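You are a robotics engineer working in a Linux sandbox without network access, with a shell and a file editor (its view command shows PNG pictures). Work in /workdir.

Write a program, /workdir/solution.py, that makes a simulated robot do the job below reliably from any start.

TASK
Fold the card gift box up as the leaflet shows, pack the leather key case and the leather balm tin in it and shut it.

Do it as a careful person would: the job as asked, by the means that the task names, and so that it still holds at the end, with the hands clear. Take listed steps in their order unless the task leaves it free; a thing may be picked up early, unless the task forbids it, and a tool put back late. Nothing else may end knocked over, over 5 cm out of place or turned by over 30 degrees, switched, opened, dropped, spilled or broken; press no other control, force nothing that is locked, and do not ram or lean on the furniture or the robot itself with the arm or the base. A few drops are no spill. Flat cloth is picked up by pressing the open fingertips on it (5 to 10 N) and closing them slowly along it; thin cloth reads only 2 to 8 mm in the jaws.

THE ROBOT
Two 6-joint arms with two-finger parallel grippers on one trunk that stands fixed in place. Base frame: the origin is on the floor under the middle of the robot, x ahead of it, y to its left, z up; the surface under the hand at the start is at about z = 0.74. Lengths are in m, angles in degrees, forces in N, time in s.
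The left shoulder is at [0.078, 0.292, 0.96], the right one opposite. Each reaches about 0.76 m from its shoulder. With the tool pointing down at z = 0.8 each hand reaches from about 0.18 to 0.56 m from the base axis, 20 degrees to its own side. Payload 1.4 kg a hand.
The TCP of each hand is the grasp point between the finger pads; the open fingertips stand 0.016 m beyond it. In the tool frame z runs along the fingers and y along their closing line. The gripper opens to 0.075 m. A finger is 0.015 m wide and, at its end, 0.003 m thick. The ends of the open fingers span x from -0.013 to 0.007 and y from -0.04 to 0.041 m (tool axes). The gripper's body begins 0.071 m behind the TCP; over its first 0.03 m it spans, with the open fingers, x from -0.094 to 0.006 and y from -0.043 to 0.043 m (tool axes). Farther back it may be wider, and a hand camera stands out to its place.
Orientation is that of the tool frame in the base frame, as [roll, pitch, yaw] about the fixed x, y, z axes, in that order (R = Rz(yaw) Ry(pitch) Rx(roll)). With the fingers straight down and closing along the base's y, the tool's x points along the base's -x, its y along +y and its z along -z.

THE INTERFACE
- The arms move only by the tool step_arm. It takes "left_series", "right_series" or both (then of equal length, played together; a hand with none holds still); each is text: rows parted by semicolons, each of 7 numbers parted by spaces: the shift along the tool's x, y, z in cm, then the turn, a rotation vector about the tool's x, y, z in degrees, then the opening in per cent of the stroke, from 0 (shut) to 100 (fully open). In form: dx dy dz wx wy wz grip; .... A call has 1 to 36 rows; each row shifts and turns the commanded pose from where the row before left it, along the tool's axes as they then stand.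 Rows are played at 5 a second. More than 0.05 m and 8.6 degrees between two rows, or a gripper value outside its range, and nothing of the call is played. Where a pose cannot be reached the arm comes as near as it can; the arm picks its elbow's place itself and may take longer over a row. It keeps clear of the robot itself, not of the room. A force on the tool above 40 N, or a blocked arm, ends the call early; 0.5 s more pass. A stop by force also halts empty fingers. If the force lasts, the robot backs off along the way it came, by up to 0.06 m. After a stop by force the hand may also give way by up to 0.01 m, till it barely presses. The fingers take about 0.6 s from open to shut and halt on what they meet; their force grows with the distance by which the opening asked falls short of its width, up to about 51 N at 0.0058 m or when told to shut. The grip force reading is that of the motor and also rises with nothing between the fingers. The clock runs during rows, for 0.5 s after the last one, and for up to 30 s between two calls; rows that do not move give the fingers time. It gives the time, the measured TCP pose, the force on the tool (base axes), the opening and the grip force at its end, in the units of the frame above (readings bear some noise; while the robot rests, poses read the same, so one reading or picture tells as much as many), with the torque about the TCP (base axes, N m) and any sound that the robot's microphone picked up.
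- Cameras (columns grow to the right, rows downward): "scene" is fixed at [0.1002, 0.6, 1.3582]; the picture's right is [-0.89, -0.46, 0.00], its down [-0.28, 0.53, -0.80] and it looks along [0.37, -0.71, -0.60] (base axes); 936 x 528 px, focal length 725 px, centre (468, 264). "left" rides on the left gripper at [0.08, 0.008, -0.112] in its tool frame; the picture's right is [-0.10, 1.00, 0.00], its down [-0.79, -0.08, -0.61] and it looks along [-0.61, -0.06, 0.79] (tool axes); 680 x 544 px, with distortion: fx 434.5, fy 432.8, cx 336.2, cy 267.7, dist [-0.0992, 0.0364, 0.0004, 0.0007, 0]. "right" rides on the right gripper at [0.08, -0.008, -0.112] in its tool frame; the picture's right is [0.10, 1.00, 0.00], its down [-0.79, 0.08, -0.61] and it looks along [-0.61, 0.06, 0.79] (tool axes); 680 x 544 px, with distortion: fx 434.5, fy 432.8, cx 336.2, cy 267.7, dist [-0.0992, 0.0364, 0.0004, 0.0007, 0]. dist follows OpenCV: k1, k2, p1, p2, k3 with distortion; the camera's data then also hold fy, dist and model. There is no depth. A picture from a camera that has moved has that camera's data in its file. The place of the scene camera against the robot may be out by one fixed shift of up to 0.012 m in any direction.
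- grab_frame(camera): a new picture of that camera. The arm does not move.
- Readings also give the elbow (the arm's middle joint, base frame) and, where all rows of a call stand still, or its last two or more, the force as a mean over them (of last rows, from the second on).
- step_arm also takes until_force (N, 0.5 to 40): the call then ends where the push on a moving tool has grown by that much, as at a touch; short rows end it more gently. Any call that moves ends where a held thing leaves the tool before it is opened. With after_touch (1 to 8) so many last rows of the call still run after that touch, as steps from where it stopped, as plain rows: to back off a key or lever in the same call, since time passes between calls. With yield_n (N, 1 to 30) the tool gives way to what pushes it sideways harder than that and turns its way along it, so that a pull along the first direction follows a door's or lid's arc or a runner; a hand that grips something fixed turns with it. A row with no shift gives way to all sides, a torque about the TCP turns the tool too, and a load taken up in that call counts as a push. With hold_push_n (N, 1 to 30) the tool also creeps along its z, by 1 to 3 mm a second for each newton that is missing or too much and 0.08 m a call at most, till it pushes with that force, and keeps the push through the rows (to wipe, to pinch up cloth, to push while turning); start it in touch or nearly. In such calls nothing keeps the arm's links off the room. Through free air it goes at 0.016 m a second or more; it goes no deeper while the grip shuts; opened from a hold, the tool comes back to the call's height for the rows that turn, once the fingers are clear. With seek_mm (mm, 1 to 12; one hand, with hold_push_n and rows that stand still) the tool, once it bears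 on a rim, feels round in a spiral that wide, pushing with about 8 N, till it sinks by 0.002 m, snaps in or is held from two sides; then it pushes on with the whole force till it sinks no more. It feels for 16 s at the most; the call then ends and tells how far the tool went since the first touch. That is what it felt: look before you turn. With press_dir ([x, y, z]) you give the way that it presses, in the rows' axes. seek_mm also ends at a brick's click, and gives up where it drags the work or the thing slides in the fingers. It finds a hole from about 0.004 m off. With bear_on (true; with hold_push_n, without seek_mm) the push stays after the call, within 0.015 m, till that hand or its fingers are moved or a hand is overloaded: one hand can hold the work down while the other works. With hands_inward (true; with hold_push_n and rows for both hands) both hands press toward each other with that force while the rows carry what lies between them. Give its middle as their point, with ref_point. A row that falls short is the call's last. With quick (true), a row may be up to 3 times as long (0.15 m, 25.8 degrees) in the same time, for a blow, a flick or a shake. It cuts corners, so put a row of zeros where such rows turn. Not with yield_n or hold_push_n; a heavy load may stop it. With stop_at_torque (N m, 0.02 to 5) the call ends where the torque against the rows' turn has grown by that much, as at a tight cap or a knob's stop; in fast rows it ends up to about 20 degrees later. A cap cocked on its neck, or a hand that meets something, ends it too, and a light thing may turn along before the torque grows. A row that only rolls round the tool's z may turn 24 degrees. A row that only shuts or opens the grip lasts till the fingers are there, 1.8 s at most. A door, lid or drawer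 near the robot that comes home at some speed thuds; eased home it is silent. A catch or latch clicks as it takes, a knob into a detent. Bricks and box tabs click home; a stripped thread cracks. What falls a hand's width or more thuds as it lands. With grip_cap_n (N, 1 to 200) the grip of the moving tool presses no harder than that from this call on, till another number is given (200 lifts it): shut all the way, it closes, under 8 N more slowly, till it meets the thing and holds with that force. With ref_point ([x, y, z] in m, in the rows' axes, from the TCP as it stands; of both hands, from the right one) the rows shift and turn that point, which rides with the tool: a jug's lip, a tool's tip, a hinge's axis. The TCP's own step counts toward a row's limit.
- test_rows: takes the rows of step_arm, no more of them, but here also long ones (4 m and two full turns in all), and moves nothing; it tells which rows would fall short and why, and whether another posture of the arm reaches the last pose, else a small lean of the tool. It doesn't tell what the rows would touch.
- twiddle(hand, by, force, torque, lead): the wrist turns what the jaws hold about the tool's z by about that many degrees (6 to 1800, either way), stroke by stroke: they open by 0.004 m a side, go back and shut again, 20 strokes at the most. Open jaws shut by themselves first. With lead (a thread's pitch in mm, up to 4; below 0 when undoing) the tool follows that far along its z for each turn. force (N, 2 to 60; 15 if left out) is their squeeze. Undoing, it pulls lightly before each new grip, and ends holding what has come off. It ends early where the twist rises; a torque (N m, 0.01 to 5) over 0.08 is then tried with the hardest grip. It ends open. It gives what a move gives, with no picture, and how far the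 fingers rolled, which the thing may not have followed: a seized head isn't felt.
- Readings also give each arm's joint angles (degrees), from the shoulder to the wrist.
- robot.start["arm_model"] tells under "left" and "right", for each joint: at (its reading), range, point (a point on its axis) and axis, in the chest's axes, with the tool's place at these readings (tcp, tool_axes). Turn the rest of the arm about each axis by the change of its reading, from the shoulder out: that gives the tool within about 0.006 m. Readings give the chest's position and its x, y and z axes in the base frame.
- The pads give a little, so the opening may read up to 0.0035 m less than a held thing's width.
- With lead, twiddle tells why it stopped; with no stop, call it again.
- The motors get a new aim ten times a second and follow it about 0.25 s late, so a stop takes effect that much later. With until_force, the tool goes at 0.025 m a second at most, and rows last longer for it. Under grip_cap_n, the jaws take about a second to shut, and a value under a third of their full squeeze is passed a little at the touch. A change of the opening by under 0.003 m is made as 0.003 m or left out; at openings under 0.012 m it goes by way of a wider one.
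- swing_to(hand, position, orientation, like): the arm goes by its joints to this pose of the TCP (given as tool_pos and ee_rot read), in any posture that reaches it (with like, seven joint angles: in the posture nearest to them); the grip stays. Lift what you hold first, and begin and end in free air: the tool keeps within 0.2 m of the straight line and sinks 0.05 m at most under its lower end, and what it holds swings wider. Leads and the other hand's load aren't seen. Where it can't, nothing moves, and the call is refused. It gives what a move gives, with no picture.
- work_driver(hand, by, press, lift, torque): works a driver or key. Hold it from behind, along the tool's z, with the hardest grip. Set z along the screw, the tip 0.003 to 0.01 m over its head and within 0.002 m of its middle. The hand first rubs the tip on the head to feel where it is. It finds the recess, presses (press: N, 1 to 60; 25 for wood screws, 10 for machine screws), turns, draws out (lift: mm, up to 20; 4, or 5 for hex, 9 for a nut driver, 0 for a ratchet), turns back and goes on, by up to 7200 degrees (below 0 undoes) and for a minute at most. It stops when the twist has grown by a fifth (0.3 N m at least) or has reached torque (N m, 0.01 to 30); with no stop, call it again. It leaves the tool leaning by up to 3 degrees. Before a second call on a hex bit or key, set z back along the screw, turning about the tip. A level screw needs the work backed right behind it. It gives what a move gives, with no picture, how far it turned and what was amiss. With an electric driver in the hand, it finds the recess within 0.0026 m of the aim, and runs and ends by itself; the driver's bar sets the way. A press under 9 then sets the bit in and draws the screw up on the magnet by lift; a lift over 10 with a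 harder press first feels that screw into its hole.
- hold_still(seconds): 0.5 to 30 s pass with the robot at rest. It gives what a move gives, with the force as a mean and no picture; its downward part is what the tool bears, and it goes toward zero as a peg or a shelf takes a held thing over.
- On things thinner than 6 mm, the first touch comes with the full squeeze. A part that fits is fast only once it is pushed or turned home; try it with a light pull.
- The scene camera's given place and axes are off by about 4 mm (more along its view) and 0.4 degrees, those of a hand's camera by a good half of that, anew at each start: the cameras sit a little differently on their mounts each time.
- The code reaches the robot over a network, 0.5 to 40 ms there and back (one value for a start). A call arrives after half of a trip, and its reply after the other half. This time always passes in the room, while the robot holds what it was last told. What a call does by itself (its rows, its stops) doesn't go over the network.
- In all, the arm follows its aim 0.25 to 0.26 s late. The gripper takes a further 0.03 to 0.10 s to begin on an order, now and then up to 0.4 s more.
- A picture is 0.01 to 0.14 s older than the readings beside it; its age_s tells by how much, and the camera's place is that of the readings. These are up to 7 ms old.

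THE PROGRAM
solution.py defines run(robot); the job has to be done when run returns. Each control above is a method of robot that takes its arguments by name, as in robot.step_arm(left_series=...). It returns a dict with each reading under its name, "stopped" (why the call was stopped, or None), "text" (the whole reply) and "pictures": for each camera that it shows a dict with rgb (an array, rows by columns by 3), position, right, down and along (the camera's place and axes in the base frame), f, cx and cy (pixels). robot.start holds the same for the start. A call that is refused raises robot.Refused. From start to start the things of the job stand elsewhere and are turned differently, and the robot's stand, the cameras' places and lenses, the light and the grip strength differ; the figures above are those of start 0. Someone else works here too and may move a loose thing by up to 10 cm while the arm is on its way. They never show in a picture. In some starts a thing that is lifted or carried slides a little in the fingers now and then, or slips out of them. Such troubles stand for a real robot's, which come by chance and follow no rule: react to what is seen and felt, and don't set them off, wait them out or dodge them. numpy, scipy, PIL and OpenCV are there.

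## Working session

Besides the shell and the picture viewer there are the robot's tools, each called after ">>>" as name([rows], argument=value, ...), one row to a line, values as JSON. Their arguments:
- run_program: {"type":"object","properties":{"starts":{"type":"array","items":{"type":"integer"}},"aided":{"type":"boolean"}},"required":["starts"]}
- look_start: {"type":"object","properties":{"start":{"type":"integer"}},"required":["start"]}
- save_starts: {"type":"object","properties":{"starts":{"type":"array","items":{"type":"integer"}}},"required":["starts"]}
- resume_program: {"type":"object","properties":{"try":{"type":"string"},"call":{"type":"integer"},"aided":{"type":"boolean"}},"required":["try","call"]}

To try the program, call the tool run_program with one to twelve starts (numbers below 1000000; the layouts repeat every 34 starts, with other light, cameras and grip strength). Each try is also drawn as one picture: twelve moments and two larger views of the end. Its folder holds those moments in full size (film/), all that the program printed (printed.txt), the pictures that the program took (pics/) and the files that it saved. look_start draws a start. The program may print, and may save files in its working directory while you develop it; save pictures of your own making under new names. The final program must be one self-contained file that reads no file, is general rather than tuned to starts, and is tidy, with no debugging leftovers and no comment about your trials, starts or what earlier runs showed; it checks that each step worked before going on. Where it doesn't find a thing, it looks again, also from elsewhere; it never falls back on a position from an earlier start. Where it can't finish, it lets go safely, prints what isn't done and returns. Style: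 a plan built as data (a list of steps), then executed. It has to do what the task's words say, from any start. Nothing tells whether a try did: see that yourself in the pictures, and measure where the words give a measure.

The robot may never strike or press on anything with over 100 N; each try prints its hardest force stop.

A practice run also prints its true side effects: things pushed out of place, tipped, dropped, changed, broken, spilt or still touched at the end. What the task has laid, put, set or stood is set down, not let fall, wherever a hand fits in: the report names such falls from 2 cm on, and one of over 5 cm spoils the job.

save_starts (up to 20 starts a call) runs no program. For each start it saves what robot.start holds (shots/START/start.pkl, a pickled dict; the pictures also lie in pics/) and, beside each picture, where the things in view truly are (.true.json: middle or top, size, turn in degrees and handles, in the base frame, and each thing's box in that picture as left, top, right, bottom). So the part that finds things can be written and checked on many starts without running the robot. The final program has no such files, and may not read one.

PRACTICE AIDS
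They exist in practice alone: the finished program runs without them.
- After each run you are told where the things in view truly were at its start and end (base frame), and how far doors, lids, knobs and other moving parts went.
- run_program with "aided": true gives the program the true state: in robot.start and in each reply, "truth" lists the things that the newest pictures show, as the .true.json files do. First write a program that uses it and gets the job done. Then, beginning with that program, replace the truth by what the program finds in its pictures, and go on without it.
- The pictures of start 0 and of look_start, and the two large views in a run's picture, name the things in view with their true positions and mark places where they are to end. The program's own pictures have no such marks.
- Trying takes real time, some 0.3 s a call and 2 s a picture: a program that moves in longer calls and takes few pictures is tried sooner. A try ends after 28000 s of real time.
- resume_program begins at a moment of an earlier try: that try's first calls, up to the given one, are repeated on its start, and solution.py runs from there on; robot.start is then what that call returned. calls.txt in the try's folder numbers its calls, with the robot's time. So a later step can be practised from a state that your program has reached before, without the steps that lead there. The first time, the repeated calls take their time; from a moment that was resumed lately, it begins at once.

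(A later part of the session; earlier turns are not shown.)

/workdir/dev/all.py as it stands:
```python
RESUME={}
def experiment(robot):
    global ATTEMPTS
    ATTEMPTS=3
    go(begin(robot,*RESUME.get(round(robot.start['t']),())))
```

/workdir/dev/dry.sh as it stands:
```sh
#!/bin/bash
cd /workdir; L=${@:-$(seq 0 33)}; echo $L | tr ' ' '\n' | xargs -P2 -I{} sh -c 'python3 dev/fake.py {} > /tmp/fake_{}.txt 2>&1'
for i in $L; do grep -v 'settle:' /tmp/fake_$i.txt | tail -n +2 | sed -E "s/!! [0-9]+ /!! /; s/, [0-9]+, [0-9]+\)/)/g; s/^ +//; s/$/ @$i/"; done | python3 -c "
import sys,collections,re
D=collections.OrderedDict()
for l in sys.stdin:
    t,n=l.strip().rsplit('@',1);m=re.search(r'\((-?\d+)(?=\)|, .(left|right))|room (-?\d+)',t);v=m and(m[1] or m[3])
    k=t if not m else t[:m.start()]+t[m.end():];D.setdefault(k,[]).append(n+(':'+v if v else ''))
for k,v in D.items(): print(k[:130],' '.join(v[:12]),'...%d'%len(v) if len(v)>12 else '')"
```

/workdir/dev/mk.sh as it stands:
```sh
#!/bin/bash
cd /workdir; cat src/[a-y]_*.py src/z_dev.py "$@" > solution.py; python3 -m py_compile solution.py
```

```bash
cd /workdir; cat src/h_job.py
```

```text
# ---------------------------------------------------------------- the job

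# Where the middle of the panel that the box rests on lies for a piece of work.
# x counts from the line along which work is done; inside is the least that it keeps from the table's edge.
Lie = namedtuple('Lie', 'x y yaw inside resting', defaults=['base'])
CLEAR = 45.0            # how far a hand draws back to be clear of a wall


def require(condition, complaint):
    if not condition:
        raise Failure(complaint)


class Job(Bench):

    # ------------------------------------------------------------ moving the box

    @property
    def line(self):
        """How far ahead work is done: in good reach and short of the leaflet."""
        leaflet = carry(self.table.leaflet, [(0, LEAFLET_WIDTH / 2, 0), (0, -LEAFLET_WIDTH / 2, 0)])[:, 0].min()
        return min(400, leaflet - 175)

    def off_leaflet(self, box):
        lack = max(15 - to_leaflet(self.table, box.corners()).min(), 0)
        return box.at(pose(-lack / cos(LEAFLET_LEAN) * self.table.leaflet[:3, 0]) @ box.place)

    def lying(self, lie):
        x = max(self.line + lie.x, self.table.near + lie.inside)
        place = box_at(x, lie.y, lie.yaw) @ shift(y=-MIDDLES[lie.resting])
        return self.off_leaflet(self.box.at(place, lie.resting))

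    def take_wall(self, arm, name, how):
        T = by_wall(self.box, name, how)
        self.rig.play(self.travel(arm, T @ shift(z=-CLEAR), 50).to(T, step=14).to(gap=0, rows=4), grip_cap_n=SQUEEZE)
        require(1 < arm.gap < 13, 'the %s hand has missed the wall' % arm.side)

    def carry_box(self, arm, path):
        """Slides and tips the box, which the hand holds, through the lies of a path."""
        way, held = Way(arm), inv(self.box.panels()['base']) @ arm.aim.pose
        level = abs(path[-1].panels()['base'][2, 2] - self.box.panels()['base'][2, 2]) < 0.01
        for box in path[1:]:
            way.add(box.panels()['base'] @ held, push=-1.5 * Z * level)
        self.box = path[-1]
        self.rig.play(way.wait(2), carrying=True)

    def let_go(self, arm):
        self.rig.play(Way(arm).to(push=0 * Z, rows=2).wait(3, 45).to(arm.aim.pose @ shift(z=-CLEAR)))

    def path_to(self, lie):
        """The lies on the way to one; before a wide turn the box is drawn into good reach."""
        stops = [self.box, self.lying(lie)]
        if abs(wrap(lie.yaw - yaw_of(self.box.place))) > 60:
            stops.insert(1, self.lying(lie._replace(yaw=yaw_of(self.box.place), inside=55)))
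        return [self.box] + [self.off_leaflet(box) for leg in zip(stops, stops[1:]) for box in lies_between(*leg)]

    def stretch(self, arm, grip, path):
        """Up to which lie of a path the hand can take the box, if it holds a wall so."""
        last = 0
        for k, box in enumerate(path):
            T = by_wall(box, *grip)
            clear = self.room(arm, T @ shift(z=-CLEAR)) > 4
            if self.room(arm, T) < 8 or not (clear or k):
                break
            last = k if clear else last
        return last

    def bring(self, lie, slack=25.0):
        """Takes the box by an upright wall and moves it, in as many goes as the reach asks, till it lies so."""
        walls = ['front'] if self.box.angles['inner'] > 60 else [name for name in SIDES if self.box.angles[name] > 70]
        options = [(arm, (name, how)) for how in ways_across((0, 12, -12, 24, 36), (0, 15, -15, 35, -35))
                   for name in walls if fits_in(name, how) for arm in (self.left, self.right)]
        for _ in range(6):
            goal = self.lying(lie)
            short = (goal.middle - self.box.middle)[0] * (self.box.middle[0] < self.table.near + lie.inside)
            if lies_near(self.box, goal, slack) and short < 8:
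                return
            path, last = self.path_to(lie), 0
            for option in options:
                if last < len(path) - 1 and self.stretch(*option, path) > last:
                    (arm, grip), last = option, self.stretch(*option, path)
            require(last, 'no hand reaches a wall')
            self.park(self.other(arm))
            self.take_wall(arm, *grip)
            self.carry_box(arm, path[:last + 1])
            self.let_go(arm)
            if last < len(path) - 1:
                self.inspect(arm)
        raise Failure('the box does not get to its place')

    def stances(self, arm, spot):
        home = homeward(arm, carry(self.box.place, (*spot, 0)))
        return [(spot, home + by, dip) for dip in (0, 12, 24, 36) for by in (0, 30, -30, 60, -60, 90, -90)]

    def pin(self, arm, stances, beside, force):
        """Pins the card to the table with shut fingertips, clear of the poses that the other hand will take."""
        stance = self.choose(arm, stances, lambda stance: [standing(self.box, *stance) @ shift(z=-back)
                                                           for back in (0, 75)], beside)
        T = standing(self.box, *stance)
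        self.rig.play(self.travel(arm, T @ shift(z=-75), 0).to(pose(8 * Z) @ T, step=20))
        self.rig.settle(arm, within=2)
        self.rig.play(Way(arm).to(T, rows=2).to(push=-force * Z, rows=3))

    def unpin(self, arm):
        self.rig.play(Way(arm).to(push=0 * Z, rows=3).to(arm.aim.pose @ shift(z=-75)))

    def drag(self, arm, run):
        """Slides the flat blank along under the open fingertips."""
        stances = [stance for spot in ((0, 0), (0, 90), (0, -90), (0, 180)) for stance in self.stances(arm, spot)]
        stance = self.choose(arm, sorted(stances, key=lambda stance: stance[2]), lambda stance: [
            pose(by) @ standing(self.box, *stance) for by in (0 * run, run)])
        T = standing(self.box, *stance)
        self.park(self.other(arm))
        self.rig.play(self.travel(arm, pose(12 * Z) @ T, STROKE).to(T, rows=2).to(push=-12 * Z, rows=3)
                      .to(push=3.5 * unit(run) - 12 * Z, rows=2).by(run, step=12).wait(1))
        lack = np.clip((arm.aim.pose - arm.pose)[:3, 3] @ unit(run), 0, 35)
        self.rig.play(Way(arm).by(lack * unit(run), step=12).wait(1))
        arm.stay()
        self.rig.play(Way(arm).add(push=-8 * Z).to(push=0 * Z, rows=3).by(30 * Z))
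        self.box = self.box.at(pose(run) @ self.box.place)

    # ------------------------------------------------------------ the sides, the wings and the flap

    def prise(self, arm, name, how):
        """Pins the parent with one finger and rolls the panel's edge up with the other, so that it stays a little raised."""
        def rolled(roll, gap, lift=0.0):
            T = at_crease(frame, how, roll, -back + (gap / 2 + 1) * cos(roll), (gap / 2 + 1) * sin(roll) + lift)
            pinned, push = carry(frame, (how[2], -back + 12 * (roll < 0), 0)) - T[:3, 3], -frame[:3, 1:3] @ (2, 26)
            return T, np.r_[push, np.cross(pinned, push)]

        frame, length, angle = self.box.crease(name), length_of(name), self.box.angles[name]
        back = min(STROKE - 10 - length, 16)
        wide, above = back + length + 10, 6 + length * sin(angle)
        self.rig.play(self.travel(arm, rolled(-2.3, wide, above + 19)[0], wide).to(rolled(-2.3, wide, above)[0], step=8))
        self.rig.settle(arm)
        T, push = rolled(-2.3, wide)
        self.rig.play(Way(arm).to(T, step=4).to(push=push, rows=3).wait(2))
        for _ in range(2):
            T, push = rolled(-2.3, back + length * cos(angle))
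            self.rig.play(Way(arm).to(T, 0, push, rows=3).wait(3), grip_cap_n=13)
            if arm.gap < length - 4:
                break
            back = np.clip(arm.gap - length * cos(angle), 1, 22)
            way, wide = Way(arm), min(back + length + 8, STROKE)
            for roll in steps(-2.3, 20, 4):
                T, push = rolled(roll, back * cos(roll) + np.sqrt(length**2 - (back * sin(roll))**2))
                way.add(T, 0, push)
            self.rig.play(way.wait(6))
            angle = 0.45 * (angle + 27)
            if arm.gap < length - 8:
                break
            way = Way(arm)
            for roll in (20, 20, 15, 9, 3, -2.3):
                T, push = rolled(roll, wide)
                way.add(T, wide, push)
            self.rig.play(way.wait(1))
        self.rig.play(Way(arm).to(gap=arm.gap + 6, push=0 * Z, rows=4).by(30 * Z), grip_cap_n=SQUEEZE)
        self.box = self.box.bent({name: angle})

    def stand_up(self, arm, name, how):
        """Shuts the fingers on a raised panel: its edge stays on the outer finger while the inner one climbs it."""
        def astride(bent, lift=0.0):
            climbed = length - bite / sin(min(bent, max(angle, 65)))
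            gap = (length - climbed) * cos(bent)
            return at_crease(frame, how, 0, climbed * cos(bent) + gap / 2, climbed * sin(bent) + lift), gap

        frame, length, angle = self.box.crease(name), length_of(name), self.box.angles[name]
        bite = min(length * sin(angle), 17)
        T, gap = astride(angle)
        self.rig.play(self.travel(arm, astride(angle, bite + 12)[0], min(gap + 28, STROKE)))
        self.rig.settle(arm, within=1.5)
        way = Way(arm).to(T, step=8).to(push=-8 * frame[:3, 2] * (bite < 17), rows=2).to(gap=gap, rows=2)
        for bent in steps(angle, 90, 6):
            T, gap = astride(bent)
            way.add(T, max(gap - 5, 0), -7 * frame[:3, 2])
        self.rig.play(way.to(gap=0, rows=2).to(push=-3 * frame[:3, 2], rows=2).wait(2))
        require(1 < arm.gap < 6, 'the %s has not come up' % name)

    def overbend(self, arm, name, how, peak):
        """Holds an upright panel so far over that it springs back to where it is wanted."""
        frame, length, rest = self.box.crease(name), length_of(name), max(KEPT * peak, 87)
        grip = np.clip(carry(inv(frame), arm.pose[:3, 3])[2], length - 24, length - 8)
        way = Way(arm).to(by_faces(frame, how, 90, grip), rows=2).wait(2)
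        for bent in steps(90, peak + 2, 6):
            way.add(*bending(frame, how, bent, peak, grip, length))
        self.rig.play(way.wait(2))
        self.rig.rest(5)
        way = Way(arm)
        for bent in steps(peak + 2, rest, 6):
            way.add(*bending(frame, how, bent, peak, grip, length)[:2], -2 * frame[:3, 2])
        self.rig.play(way.wait(1).to(gap=45, push=0 * Z, rows=3).to(by_faces(frame, how, rest, length + 15)))
        self.box = self.box.bent({name: KEPT * peak})

    def ways_to_fold(self, box, name):
        """The ways to set the fingers across a crease in which the inner one has the table well under it."""
        return [how for how in ways_across((10, 0, 20, -10, 30), (0,) if name.startswith('wing') else (0, 25, -25))
                if carry(box.crease(name), (how[2], -16, 0))[0] > self.table.near + 22]

    def fold_up(self, arm, name, peak):
        """Folds a side, a wing or the flap up where the box lies."""
        def grip():
            return self.choose(arm, self.ways_to_fold(self.box, name), lambda how: folding(self.box, name, how, peak))

        heading = yaw_of(self.box.crease(name)) + grip()[0]
        self.inspect(arm, [name], heading, 6)
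        if self.attempt and self.box.angles[name] > KEPT * peak - 6:
            return
        for _ in range(3):
            if self.box.angles[name] < 15:
                self.prise(arm, name, grip())
                self.inspect(arm, [name], heading, 6)
        require(self.box.angles[name] > 11, 'the edge of the %s does not lift' % name)
        how = grip()
        self.stand_up(arm, name, how)
        self.overbend(arm, name, how, peak)
        self.inspect(arm, [name], heading)
        require(self.box.angles[name] > KEPT * peak - 9, 'the %s has sprung back' % name)

    def handiest_side(self, box, peak):
        """The hand and the side that are best for each other as the blank lies, and the room that they have."""
        rooms = {(arm, name): self.roomiest(arm, self.ways_to_fold(box, name)[:18],
                                            lambda how: folding(box, name, how, peak), enough=20)[1]
                 for arm in (self.right, self.left) for name in SIDES}
        best = max(rooms, key=lambda pair: min(rooms[pair], 20))
        return *best, rooms[best]

    def fold_first_side(self, peak):
        """Drags the blank to where a hand has room to fold one of its sides, and folds that."""
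        raised = [name for name in SIDES if self.box.angles[name] > 20]
        arm, name, room = self.handiest_side(self.box, peak)
        for _ in range(0 if raised else 5):
            if room > 12:
                break
            x, y = self.box.place[:2, 3]
            line = max(self.line, self.table.near + 92)
            runs = sorted((np.array([line + dx - x, to - y, 0]) for dx in (30, 0, -30) for to in range(-200, 61, 65)), key=norm)
            boxes = (self.off_leaflet(self.box.at(pose(run) @ self.box.place)) for run in runs)
            goal = next((box for box in boxes if self.handiest_side(box, peak)[2] >= 20), None)
            require(goal, 'there is no room to fold a side')
            arm = self.handiest_side(goal, peak)[0]
            self.drag(arm, (goal.place - self.box.place)[:3, 3])
            self.hover(arm, carry(self.box.place, (0, 30, 0)), height=180)
            if not self.look(arm, [self.box], (30, 5), {}):
                self.relocate((), arm)
            arm, name, room = self.handiest_side(self.box, peak)
        self.fold_side(arm, (raised or [name])[0], peak)

    def fold_side(self, arm, name, peak):
        self.fold_up(arm, name, peak)
        self.box = self.box.bent({'front ear' + name[-1]: -10, 'back ear' + name[-1]: -10})

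    def fold_second_side(self, lie, peak):
        self.bring(lie)
        self.fold_side(self.right, min(SIDES, key=self.box.angles.get), peak)

    def fold_on_lid(self, side, name, lie, peak):
        self.bring(lie, 35)
        self.fold_up(self.rig.arms[side], name, peak)

    # ------------------------------------------------------------ the ears

    def turn_ear(self, arm, name, how, peak):
        angle, rest = self.box.angles[name], KEPT * peak
        self.rig.play(self.travel(arm, by_top_edge(self.box, name, how, angle, CLEAR), 36))
        self.rig.settle(arm)
        self.rig.play(Way(arm).to(by_top_edge(self.box, name, how, angle), step=12).to(gap=0, rows=4))
        require(1 < arm.gap < 7, 'the %s is not between the fingers' % name)
        way = Way(arm)
        for bent in steps(angle, peak, 8):
            way.add(by_top_edge(self.box, name, how, bent))
        self.rig.play(way.wait(2))
        self.rig.rest(5)
        way = Way(arm)
        for bent in steps(peak, rest, 8):
            way.add(by_top_edge(self.box, name, how, bent))
        self.rig.play(way.to(gap=30, rows=3).to(by_top_edge(self.box, name, how, rest, CLEAR), step=15))
        self.box = self.box.bent({name: rest})

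    def turn_ears(self, side, ears, lie, spots, peak):
        """One hand pins the blank at one of the spots while the other turns two ears in."""
        def poses(name, how):
            return [by_top_edge(self.box, name, how, *at) for at in ((-10, CLEAR), (50, 0), (92, CLEAR), (peak, 0))]
< truncated lines 283-432 >
...0, 0.1):
            way.add(by_wall(rocked(share, 0), 'front', held), push=-2 * Z)
        self.rig.play(way, self.travel(arm, behind @ shift(z=-190), 0), carrying=True)
        self.rig.play(Way(arm).to(behind))
        self.rig.settle(holder, arm, within=2)
        holding, pushing = Way(holder), Way(arm)
        for share in steps(0, 1, 0.045):
            box = rocked(share)
            push = 6 * share * box.panels()['back'][:3, 2]
            holding.add(by_wall(box, 'front', held), push=-push - (2 + 6 * share) * Z)
            pushing.add(behind_wall(box, how), push=push)
        self.rig.play(holding.wait(1), pushing.wait(1))
        self.rig.rest(5)
        way = Way(arm)
        for back in steps(90, 53, 7):
            way.add(behind_wall(rocked(1, back), how, (90 - back) / 4), push=0 * Z)
        self.rig.play(way.to(way.last.pose @ shift(z=-160)), Way(holder).to(push=-2 * Z, rows=4))
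        self.box = level.bent({'back': BACK_RESTS})
        self.park(arm)
        self.carry_box(holder, self.path_to(then))
        self.let_go(holder)
        self.inspect(arm, ['back'], doubt=8)
        require(self.box.angles['back'] > 30, 'the back wall has not stayed up')

    def stand(self, lie):
        self.inspect(self.left, ['back'], doubt=5)
        self.bring(lie)
        self.inspect(self.left, ['back'], doubt=5)
        require(self.box.resting == 'base', 'the box does not stand on its base')

    # ------------------------------------------------------------ the key case and the tin

    def clearance(self, name, T, gap=STROKE):
        """How far the fingertips of a hand that takes one thing stay from the other."""
        tips = np.vstack([filled(carry(T, finger)) for finger in hand_parts('left', gap)[:2]])
        return min([to_thing(other, place, tips[tips[:, 2] < TABLE + 26]).min(initial=99)
                    for other, place in self.things.items() if other != name], default=99)

    def grips_on(self, name, dips, rolls=(0,), askews=(0,)):
        """The ways to take a thing in which the fingers stay clear of the other one."""
        askews = (0, 30, -30, 60, -60, 90) if name == 'balm tin' else askews
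        grips = [(askew + flip, dip, roll) for dip in dips for roll in rolls for askew in askews for flip in (0, 180)]
        return [how for how in grips if self.clearance(name, around(self.things[name], how)) > 6]

    def take(self, name, how):
        arm, place = self.left, self.things[name]
        self.rig.play(self.travel(arm, around(place, how, 35), STROKE))
        self.rig.settle(arm, within=1.5)
        self.rig.play(Way(arm).to(around(place, how), step=10).wait(1))
        require(arm.lack < 9, 'a finger has landed on the %s' % name)
        self.rig.play(Way(arm).to(gap=0, rows=6), grip_cap_n=25)
        require(abs(arm.gap - THINGS[name].width) < 9, 'the %s is not between the fingers' % name)

    def put_aside(self, name, x):
        """Slides a thing to the left, out of the way of the box; over the other one it is lifted."""
        arm, start = self.left, self.find(name)
        if start[1, 3] > 340 and abs(start[0, 3] - self.table.near) > 45:
            return
        others = [(other, place) for other, place in self.things.items() if other != name]

        def free(place, margin):
            outline = carry(place, block(*np.outer(THINGS[name][:2], np.linspace(-0.5, 0.5, 5)), [0]))
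            return all(to_thing(*other, outline).min() > margin for other in others)

        x, y = max(340, self.table.near + 55) + x, np.clip(self.table.left - 55, 345, 375)
        goals = [on_table(x + by, y, 0 if name == 'key case' else yaw_of(start)) for by in (0, 30, 60, 100, 150)]
        goal = next((goal for goal in goals if free(goal, 18)), goals[-1])
        grips = self.grips_on(name, (0, 15, -15, 30, 40), (0, 10, -10), (0, 15, -15, 28, -28))

        def ends(option):
            (askew, dip, roll), end = option
            square = 180 * round(askew / 180) if name == 'key case' else askew
            return around(start, (askew, dip, roll)), around(goal @ turn(Z, end), (square, dip, roll))

        option = self.choose(arm, [(how, end) for how in grips for end in (0, 180, 25, -25, 155, -155)], ends)
        self.take(name, option[0])
        first, last = ends(option)
        clear = all(free(blend(start, goal @ turn(Z, 180 * round(wrap(yaw_of(start) - yaw_of(goal)) / 180)), share), 12)
                    for share in steps(0.15, 1, 0.1))
        lift = (3 if clear else 28) * Z
        self.things[name] = goal @ turn(Z, option[1])
        self.rig.play(Way(arm).by(lift, step=10).swing(pose(lift) @ last, step=20).to(last, step=10).wait(2), carrying=True)
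        self.rig.play(Way(arm).to(gap=STROKE, rows=3).by(50 * Z), grip_cap_n=SQUEEZE)
        require(self.find(name)[1, 3] > 320, 'the %s has not come along' % name)

    def is_packed(self, name):
        x, y, _ = carry(inv(self.box.place), self.things[name][:3, 3])
        return abs(x) < 65 and abs(y) < 45

    def pack(self, name, spot):
        """Lifts a thing over the wall and sets it down on a spot of the base, the key case with its length from front to back."""
        arm = self.left
        start = self.find(name)
        if self.is_packed(name):
            return
        goal = self.box.place @ shift(*spot, CARD / 2)
        grips = self.grips_on(name, (0, 10, 20, 30), askews=(0, 15, -15, 28, -28))

        def poses(option):
            how, end = option
            return [around(start, how), around(start, how, 64), around(goal, (end, *how[1:]), 62), around(goal, (end, *how[1:]))]

        option = self.choose(arm, [(how, end) for how in grips for end in (90, 270)], poses)
        self.take(name, option[0])
        _, lifted, above, down = poses(option)
        self.rig.play(Way(arm).to(lifted, step=20).swing(above, step=30), carrying=True)
        self.things[name] = goal @ turn(Z, 90)
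        self.rig.settle(arm, within=1.5)
        self.rig.play(Way(arm).to(pose(5 * Z) @ down, step=15).to(down, push=-2 * Z, rows=3).wait(1), carrying=True)
        require(arm.lack < 12, 'the %s does not go in' % name)
        self.rig.play(Way(arm).to(gap=arm.gap + 10, push=0 * Z, rows=4).by(85 * Z, step=20), grip_cap_n=SQUEEZE)
        self.find(name, CARD)
        require(self.is_packed(name), 'the %s is not in the box' % name)

    # ------------------------------------------------------------ shutting

    def on_arc(self, arm):
        """How far from the lid's hinge the fingertips are, and how far the lid under them has swung."""
        _, y, z = carry(inv(self.box.place), arm.pose[:3, 3]) - LID_HINGE
        return np.hypot(y, z), bearing(y, z) + 1.5

    def follow_lid(self, arm, radius):
        """Takes the box to have slid with the fingertips that rest on its lid. Returns how far the lid has swung."""
        _, y, z = carry(inv(self.box.place), arm.pose[:3, 3]) - LID_HINGE
        self.box = self.box.at(self.box.place @ shift(y=y + np.sqrt(max(radius**2 - z**2, 0))))
        return self.on_arc(arm)[1]

    def lowering(self, arm, degrees):
        """The hand's aim when the lid under it has swung on by so much."""
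        tip = carry(self.box.place @ turn(X, degrees, LID_HINGE) @ inv(self.box.place), arm.aim.pose[:3, 3])
        return pose(tip, arm.aim.pose[:3, :3])

    def shut(self):
        """One hand swings the lid over and presses it home; the other pins the box, then tucks the flap in."""
        tucker, arm = self.left, self.right
        self.inspect(tucker, ['back', 'lid'], doubt=5)
        swung, outward = min(self.box.angles['back'] + self.box.angles['lid'], 145), -self.box.place[:3, 1]
        tuck = self.choose(tucker, ways_across((0, 10, -10, 20)), lambda how: [
            at_front(self.box, how, *at) for at in ((-62, 54, 45), (-104, 60, 0), (-50, 59, 33), (-130, 110, 30))])
        how = self.choose(arm, ways_across((0, 10, -10, 20), (15, 0)), lambda how: [
            on_lid(self.box, how, swung, 20) @ shift(z=-100)] + [on_lid(self.box, how, at) for at in (swung, 90, 150, 180)])
        self.rig.play(self.travel(tucker, at_front(self.box, tuck, -62, 64, 45) @ shift(z=-60), 0)
                      .to(at_front(self.box, tuck, -62, 64, 45)),
                      self.travel(arm, on_lid(self.box, how, swung, 20) @ shift(z=-100), 0))
        self.rig.settle(tucker)
        self.rig.play(Way(tucker).to(at_front(self.box, tuck, -62, 54, 45), rows=2).to(push=-16 * Z, rows=3),
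                      Way(arm).to(on_lid(self.box, how, swung, 20)))
        way = Way(arm)
        for at in steps(swung, 151, 7):
            push = np.interp(at, (40, 90, 150), (0, 1.5, 3)) * (sin(at) * outward + cos(at) * Z)
            way.add(on_lid(self.box, how, at), push=push)
        self.rig.play(way.wait(2))
        for _ in range(3):
            if self.on_arc(arm)[1] < 150:
                self.rig.play(Way(arm).to(self.lowering(arm, min(153 - self.on_arc(arm)[1], 8)), rows=2).wait(1))
        radius, swung = self.on_arc(arm)
        require(140 < swung < 162, 'the lid does not swing over')
        arm.stay()
        self.rig.play(Way(arm).add(push=0.6 * outward - 4 * Z),
                      Way(tucker).wait(2).to(push=0 * Z, rows=3).to(at_front(self.box, tuck, -68, 59, 48))
                      .to(at_front(self.box, tuck, -106, 60, 30)).to(at_front(self.box, tuck, -104, 60, 0)))
        self.follow_lid(arm, radius)
        way = Way(tucker)
        for y, lean, force in ((-82, 0, 0.5), (-72, 7, 1.5), (-62, 18, 2.5), (-50, 33, 3.5)):
            way.to(at_front(self.box, tuck, y, 59, lean), push=-force * outward, rows=2)
        self.rig.play(way.wait(1), Way(arm).wait(2).to(push=2 * outward - 6.5 * Z, rows=6))
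        for force in (8, 10, 12, 14):
            swung = self.follow_lid(arm, radius)
            lack = np.clip(-50 - carry(inv(self.box.place), tucker.pose[:3, 3])[1], -10, 12)
            if swung > 163:
                break
            if lack > 3:
                self.rig.play(Way(tucker).by(-lack * outward, rows=2).wait(1))
            arm.stay()
            self.rig.play(Way(arm).add(push=2 * outward - (force - 2) * Z)
                          .to(self.lowering(arm, 167 - swung), push=2 * outward - force * Z, rows=4).wait(1))
        swung = self.follow_lid(arm, radius)
        require(swung > 161, 'the flap does not go in')
        arm.stay()
        self.rig.play(Way(tucker).to(at_front(self.box, tuck, -75, 64, 33), push=0 * Z, rows=3)
                      .to(at_front(self.box, tuck, -130, 110, 30)),
                      Way(arm).add(push=-7 * Z).wait(3).to(self.lowering(arm, 182 - swung), push=-11 * Z, rows=5).wait(2))
        self.rig.rest(5)
        self.follow_lid(arm, radius)
        self.rig.play(Way(arm).to(push=0 * Z, rows=5).by(30 * Z, step=8))
        self.box = self.box.bent({'back': 89, 'lid': 92, 'flap': 88})
        self.inspect(tucker, ['back', 'lid'], yaw_of(self.box.place))
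        require(self.box.angles['back'] + self.box.angles['lid'] > 172, 'the lid has sprung open')

    # ------------------------------------------------------------ carrying out a plan

    def withdraw(self):
        """Lets go of whatever the hands hold or press, and takes them out of the way."""
        for arm in (self.left, self.right):
            try:
                arm.stay()
                arm.trim = np.zeros(6)
                way = Way(arm).wait(2).wait(3, min(arm.gap + 25, STROKE) if arm.gap > 1 else 0)
                if self.box and arm.pose[2, 3] < TABLE + self.box.top:
                    backs = np.linspace(60 + 130 * norm(arm.pose[:2, 2]), 0, 6)
                    way.to(next((T for T in (arm.pose @ shift(z=-back) for back in backs) if self.room(arm, T) > 0), arm.pose))
                self.rig.play(way, grip_cap_n=SQUEEZE)
                self.park(arm)
            except (Failure, self.rig.robot.Refused) as trouble:
                print('While letting go: %s' % trouble)

    def carry_out(self, step):
        """Tries a step till it has worked, each time from what then shows. Tells whether it did."""
        for self.attempt in range(ATTEMPTS):
            try:
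                if self.attempt and step.act is not Job.survey:
                    self.relocate(step.creases, self.left)
                step.act(self, **step.details)
                return True
            except (Failure, self.rig.robot.Refused) as trouble:
                print('Trying to %s: %s' % (step.what, trouble))
                self.withdraw()
        return False


# ---------------------------------------------------------------- the plan

# creases names those that the step may leave at any angle if it goes wrong.
Step = namedtuple('Step', 'what act details creases', defaults=[{}, ()])
ATTEMPTS = 4
FRONT_EARS, BACK_EARS = ('front ear+', 'front ear-'), ('back ear+', 'back ear-')
ON_LID = Lie(-10, -60, 143, 92, 'back')

PLAN = [
    Step('find the blank, the leaflet and the things', Job.survey),
    Step('put the balm tin aside', Job.put_aside, dict(name='balm tin', x=0)),
    Step('put the key case aside', Job.put_aside, dict(name='key case', x=105)),
    Step('fold one side up', Job.fold_first_side, dict(peak=149), SIDES),
    Step('fold the other side up', Job.fold_second_side, dict(lie=Lie(0, -30, 137, 90), peak=149), SIDES),
    Step('turn the front ears in', Job.turn_ears, dict(
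        side='left', ears=FRONT_EARS, lie=Lie(0, 75, 177, 50), spots=((0, 180), (0, 225), (0, 140)), peak=153), FRONT_EARS),
    Step('turn the back ears in', Job.turn_ears, dict(
        side='right', ears=BACK_EARS, lie=Lie(0, -75, 183, 50), spots=((0, -150), (0, -165)), peak=156), BACK_EARS),
    Step('raise the front wall', Job.raise_front, dict(lie=Lie(5, -30, 180, 60)), ('front',)),
    Step('roll the front wall over the ears', Job.roll_front, {}, ('front',)),
    Step('press its tabs home', Job.lock_front),
    Step('raise the back wall', Job.raise_back, dict(lie=Lie(0, 10, 180, 60), then=ON_LID), ('back',)),
    Step('fold the near wing', Job.fold_on_lid, dict(side='right', name='wing+', lie=ON_LID, peak=160), ('wing+',)),
    Step('fold the far wing', Job.fold_on_lid, dict(side='right', name='wing-', lie=ON_LID, peak=160), ('wing-',)),
    Step('fold the flap', Job.fold_on_lid, dict(side='left', name='flap', lie=ON_LID, peak=104), ('flap',)),
    Step('stand the box on its base', Job.stand, dict(lie=Lie(0, 20, 180, 80)), ('back',)),
    Step('pack the key case', Job.pack, dict(name='key case', spot=(-36, 3))),
    Step('pack the balm tin', Job.pack, dict(name='balm tin', spot=(30, 3))),
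    Step('shut the box', Job.shut, {}, ('back', 'lid')),
]


def run(robot):
    job = Job(robot)
    for number, step in enumerate(PLAN):
        if not job.carry_out(step):
            print('Not done: %s.' % '; '.join(later.what for later in PLAN[number:]))
            return
    job.withdraw()
    print('The box is folded, packed and shut.')
```

```bash
cd /workdir; dev/mk.sh dev/all.py; (time dev/dry.sh 27 4 0) 2>&1 | tail -30
```

```text
[shut the box] !! shut:33<carry_out  )  4:-1 0:-1 

real	0m22.152s
user	0m33.182s
sys	0m0.135s
```

```bash
cd /workdir; sed -n 280,436p src/h_job.py
```

```text
        """One hand pins the blank at one of the spots while the other turns two ears in."""
        def poses(name, how):
            return [by_top_edge(self.box, name, how, *at) for at in ((-10, CLEAR), (50, 0), (92, CLEAR), (peak, 0))]

        arm = self.rig.arms[side]
        self.bring(lie)
        self.inspect(arm, SIDES + ears * (self.attempt > 0), doubt=5)
        grips = {name: self.choose(arm, ways_across((0, 10, -10, 20, -20, 30)), lambda how: poses(name, how))
                 for name in ears if self.box.angles[name] < 78}
        holder = self.other(arm)
        self.pin(holder, [stance for spot in spots for stance in self.stances(holder, spot)],
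                 [arm.aim.pose] + [T for name, how in grips.items() for T in poses(name, how)], 16)
        for name, how in grips.items():
            self.turn_ear(arm, name, how, peak)
        self.unpin(holder)
        self.inspect(arm, ears)
        require(min(self.box.angles[name] for name in ears) > 75, 'an ear has sprung back')

    # ------------------------------------------------------------ the front wall

    def raise_front(self, lie):
        """One hand lifts the box so that the other gets under the front wall, then holds it down while that is raised."""
        arm, holder = self.left, self.right
        if self.box.angles['front'] > 28:
            return
        self.bring(lie, 70)
        self.inspect(holder)
        goal = self.lying(lie)
        how = self.choose(arm, ways_across((0, 10, 20, -10), (50, 25, 0)),
                          lambda how: [rolling(goal, how, front, 0)[0] for front in (0, 40, 75)])
        holds = [held for held in ways_across((0, 12, -12, 24), (0, 15, 30)) if fits_in('side-', held)]
        held = self.choose(holder, holds, lambda held: [
            pose(lift * Z) @ by_wall(box, 'side-', held) for box in (self.box, goal) for lift in (0, 50)],
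            [rolling(goal, how, 75, 10)[0]])
        self.take_wall(holder, 'side-', held)
        self.carry_box(holder, self.path_to(lie))
        under, outward = rolling(self.box, how, 0, 0)[0], -self.box.place[:3, 1]
        self.rig.play(Way(holder).by(50 * Z, push=0 * Z, step=15), self.travel(arm, pose(25 * outward + 8 * Z) @ under, 0),
                      carrying=True)
        self.rig.settle(arm)
        self.rig.play(Way(arm).to(pose(20 * outward) @ under, push=-1 * Z, rows=2).to(under, step=8).wait(1))
        self.rig.play(Way(holder).by(-50 * Z, step=12).to(push=-14 * Z, rows=3).wait(1))
        way = Way(arm)
        for front in steps(8, 75, 4.5):
            way.add(*rolling(self.box, how, front, 10))
        self.rig.play(way.wait(1))
        self.rig.rest(3)
        way = Way(arm)
        for front in steps(75, 40, 8):
            way.add(rolling(self.box, how, front, 0, (75 - front) / 2)[0], push=0 * Z)
        self.rig.play(way.to(way.last.pose @ shift(z=-70)))
        self.let_go(holder)
        self.box = self.box.bent({'front': 39})
        self.inspect(arm, ['front'])
        require(self.box.angles['front'] > 25, 'the front wall has not come up')

    def roll_over(self, arm, how):
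        """Pushes the front wall upright, rolls its upper part inward and shuts the fingers on both."""
        front, over = self.box.angles['front'], min(self.box.angles['top'] + self.box.angles['inner'], 95)
        frame, (T, gap, _) = self.box.crease('front'), rolling(self.box, how, front, over, 18)
        way = self.travel(arm, T @ shift(z=-70), gap).to(T, step=20).to(rolling(self.box, how, front, over)[0], step=8)
        for angle in steps(front, 90, 7):
            way.add(*rolling(self.box, how, angle, max(over, 5)))
        self.rig.play(way.wait(1))
        for start, end in ((max(over, 5), 100), (100, 125), (125, 150)):
            way = Way(arm)
            for angle in steps(start, end, 5):
                way.add(*rolling(self.box, how, 90, angle))
            self.box = self.box.bent({'front': 52, 'top': 0.3 * end, 'inner': 0.25 * end})
            self.rig.play(way.wait(1))
        require(arm.lack < 22, 'the fingers do not get down beside the wall')
        way = Way(arm).to(at_crease(frame, how, 0, -16, 5), 36, -1 * Z, rows=3).wait(3)
        for gap in (30, 24, 18, 12):
            way.to(at_crease(frame, how, 0, 2 - gap / 2, 5), gap, rows=2).wait(2)
        self.box = self.box.bent({'top': 45, 'inner': 65})
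        self.rig.play(way)

    def draw_down(self, arm, how):
        """Pinches the double wall and strokes down it, which draws the tabs into their slots."""
        frame = self.box.crease('front')
        for stroke in range(3):
            if stroke:
                self.rig.play(Way(arm).to(push=0 * Z, rows=3).to(at_crease(frame, how, 0, -3.5, 25), 14, rows=3).wait(2))
            self.rig.play(Way(arm).wait(6, 0), grip_cap_n=28)
            require(6 < arm.gap < 13, 'the inner wall is not between the fingers')
            way = Way(arm).to(at_crease(frame, how, 0, -2.5, 6), push=-14 * Z, rows=3)
            self.rig.play(way.to(push=-30 * Z, rows=10).wait(6))
            self.rig.play(Way(arm).to(push=-12 * Z, rows=3).wait(4, 14))
            if 'click' in self.rig.heard:
                break
        self.rig.play(Way(arm).to(push=0 * Z, rows=3).wait(6, 0))
        self.rig.play(Way(arm).wait(4, 30).by(75 * Z), grip_cap_n=SQUEEZE)

    def roll_front(self):
        """One hand pins the base while the other rolls the front wall over the ears, till its tabs hold it."""
        arm, holder = self.left, self.right
        if self.attempt:
            self.inspect(arm, FRONT, alike=[ROLLED_IN])
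        else:
            self.rig.heard = ''
        if self.box.angles['front'] < 75:
            how = self.choose(arm, ways_across((10, 0, 20, -10)), lambda how: [
                rolling(self.box, how, *angles)[0] for angles in ((40, 0), (90, 0), (90, 60), (90, 120), (90, 150))])
            self.rig.play(self.travel(arm, pose(-90 * self.box.place[:3, 1]) @ rolling(self.box, how, 90, 0)[0]))
            self.pin(holder, [((0, 49), yaw_of(self.box.place) + 90 + by, dip) for dip in (42, 38, 45) for by in (0, 8, -8)],
                     [rolling(self.box, how, 90, 150)[0]], 26)
            self.roll_over(arm, how)
            self.draw_down(arm, how)
            self.unpin(holder)
            self.inspect(arm, ['front'], alike=[ROLLED_IN])
        require(self.box.angles['front'] > 75, 'the front wall has sprung open')
        self.box = self.box.bent(ROLLED_IN)

    def lock_front(self):
        """Presses the front wall's tabs home."""
        arm, frame = self.left, self.box.crease('front')
        for along in (0, 45, -45):
            how = self.choose(arm, ways_across((0, 10, 20), [along]), lambda how: [at_crease(frame, how, 0, -4.5, 54)])
            T = at_crease(frame, how, 0, -4.5, 54)
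            self.rig.play(self.travel(arm, pose(12 * Z) @ T, 0).wait(2))
            self.rig.settle(arm)
            self.rig.play(Way(arm).to(T, rows=3).to(push=-28 * Z, rows=10).wait(3).to(push=0 * Z, rows=4).by(40 * Z))
            if self.rig.heard.count('click') >= 2:
                return
        raise Failure('the tabs have not clicked home')

    # ------------------------------------------------------------ the back wall

    def raise_back(self, lie, then):
        """One hand rocks the box forward, the other backs the wall while the box comes down again."""
        def rocked(share, back=None):
            tilt = turn(X, 50 * (1 - share), np.array([0, -68, -CARD / 2]))
            return level.at(level.place @ tilt).bent({'back': 92 * share if back is None else back})

        holder, arm = self.left, self.right
        if self.box.angles['back'] > 33:
            return
        self.inspect(holder)
        level = self.lying(lie)
        how = self.choose(arm, ways_across((0, 10, -10, 20, -20)), lambda how: [
            behind_wall(box, how) @ shift(z=-back) for box, back in (
                (rocked(0), 190), (rocked(0), 0), (rocked(1), 0), (rocked(1, 53), 0), (rocked(1, 53), 160))])
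        self.box = self.box.bent({'back': BACK_RESTS})
        tipped = self.lying(then)
        holds = [held for held in ways_across((0, 12, -12, 24), (0, 30, -30)) if fits_in('front', held)]
        held = self.choose(holder, holds, lambda held: [
            by_wall(box, 'front', held) @ shift(z=-back)
            for box, back in ((self.box, CLEAR), (level, 0), (rocked(0), 0), (tipped, 0), (tipped, CLEAR))])
        self.box = self.box.bent({'back': level.angles['back']})
        self.take_wall(holder, 'front', held)
        self.carry_box(holder, self.path_to(lie))
        way, behind = Way(holder), behind_wall(rocked(0), how, 12)
        for share in steps(1, 0, 0.1):
            way.add(by_wall(rocked(share, 0), 'front', held), push=-2 * Z)
        self.rig.play(way, self.travel(arm, behind @ shift(z=-190), 0), carrying=True)
        self.rig.play(Way(arm).to(behind))
        self.rig.settle(holder, arm, within=2)
```

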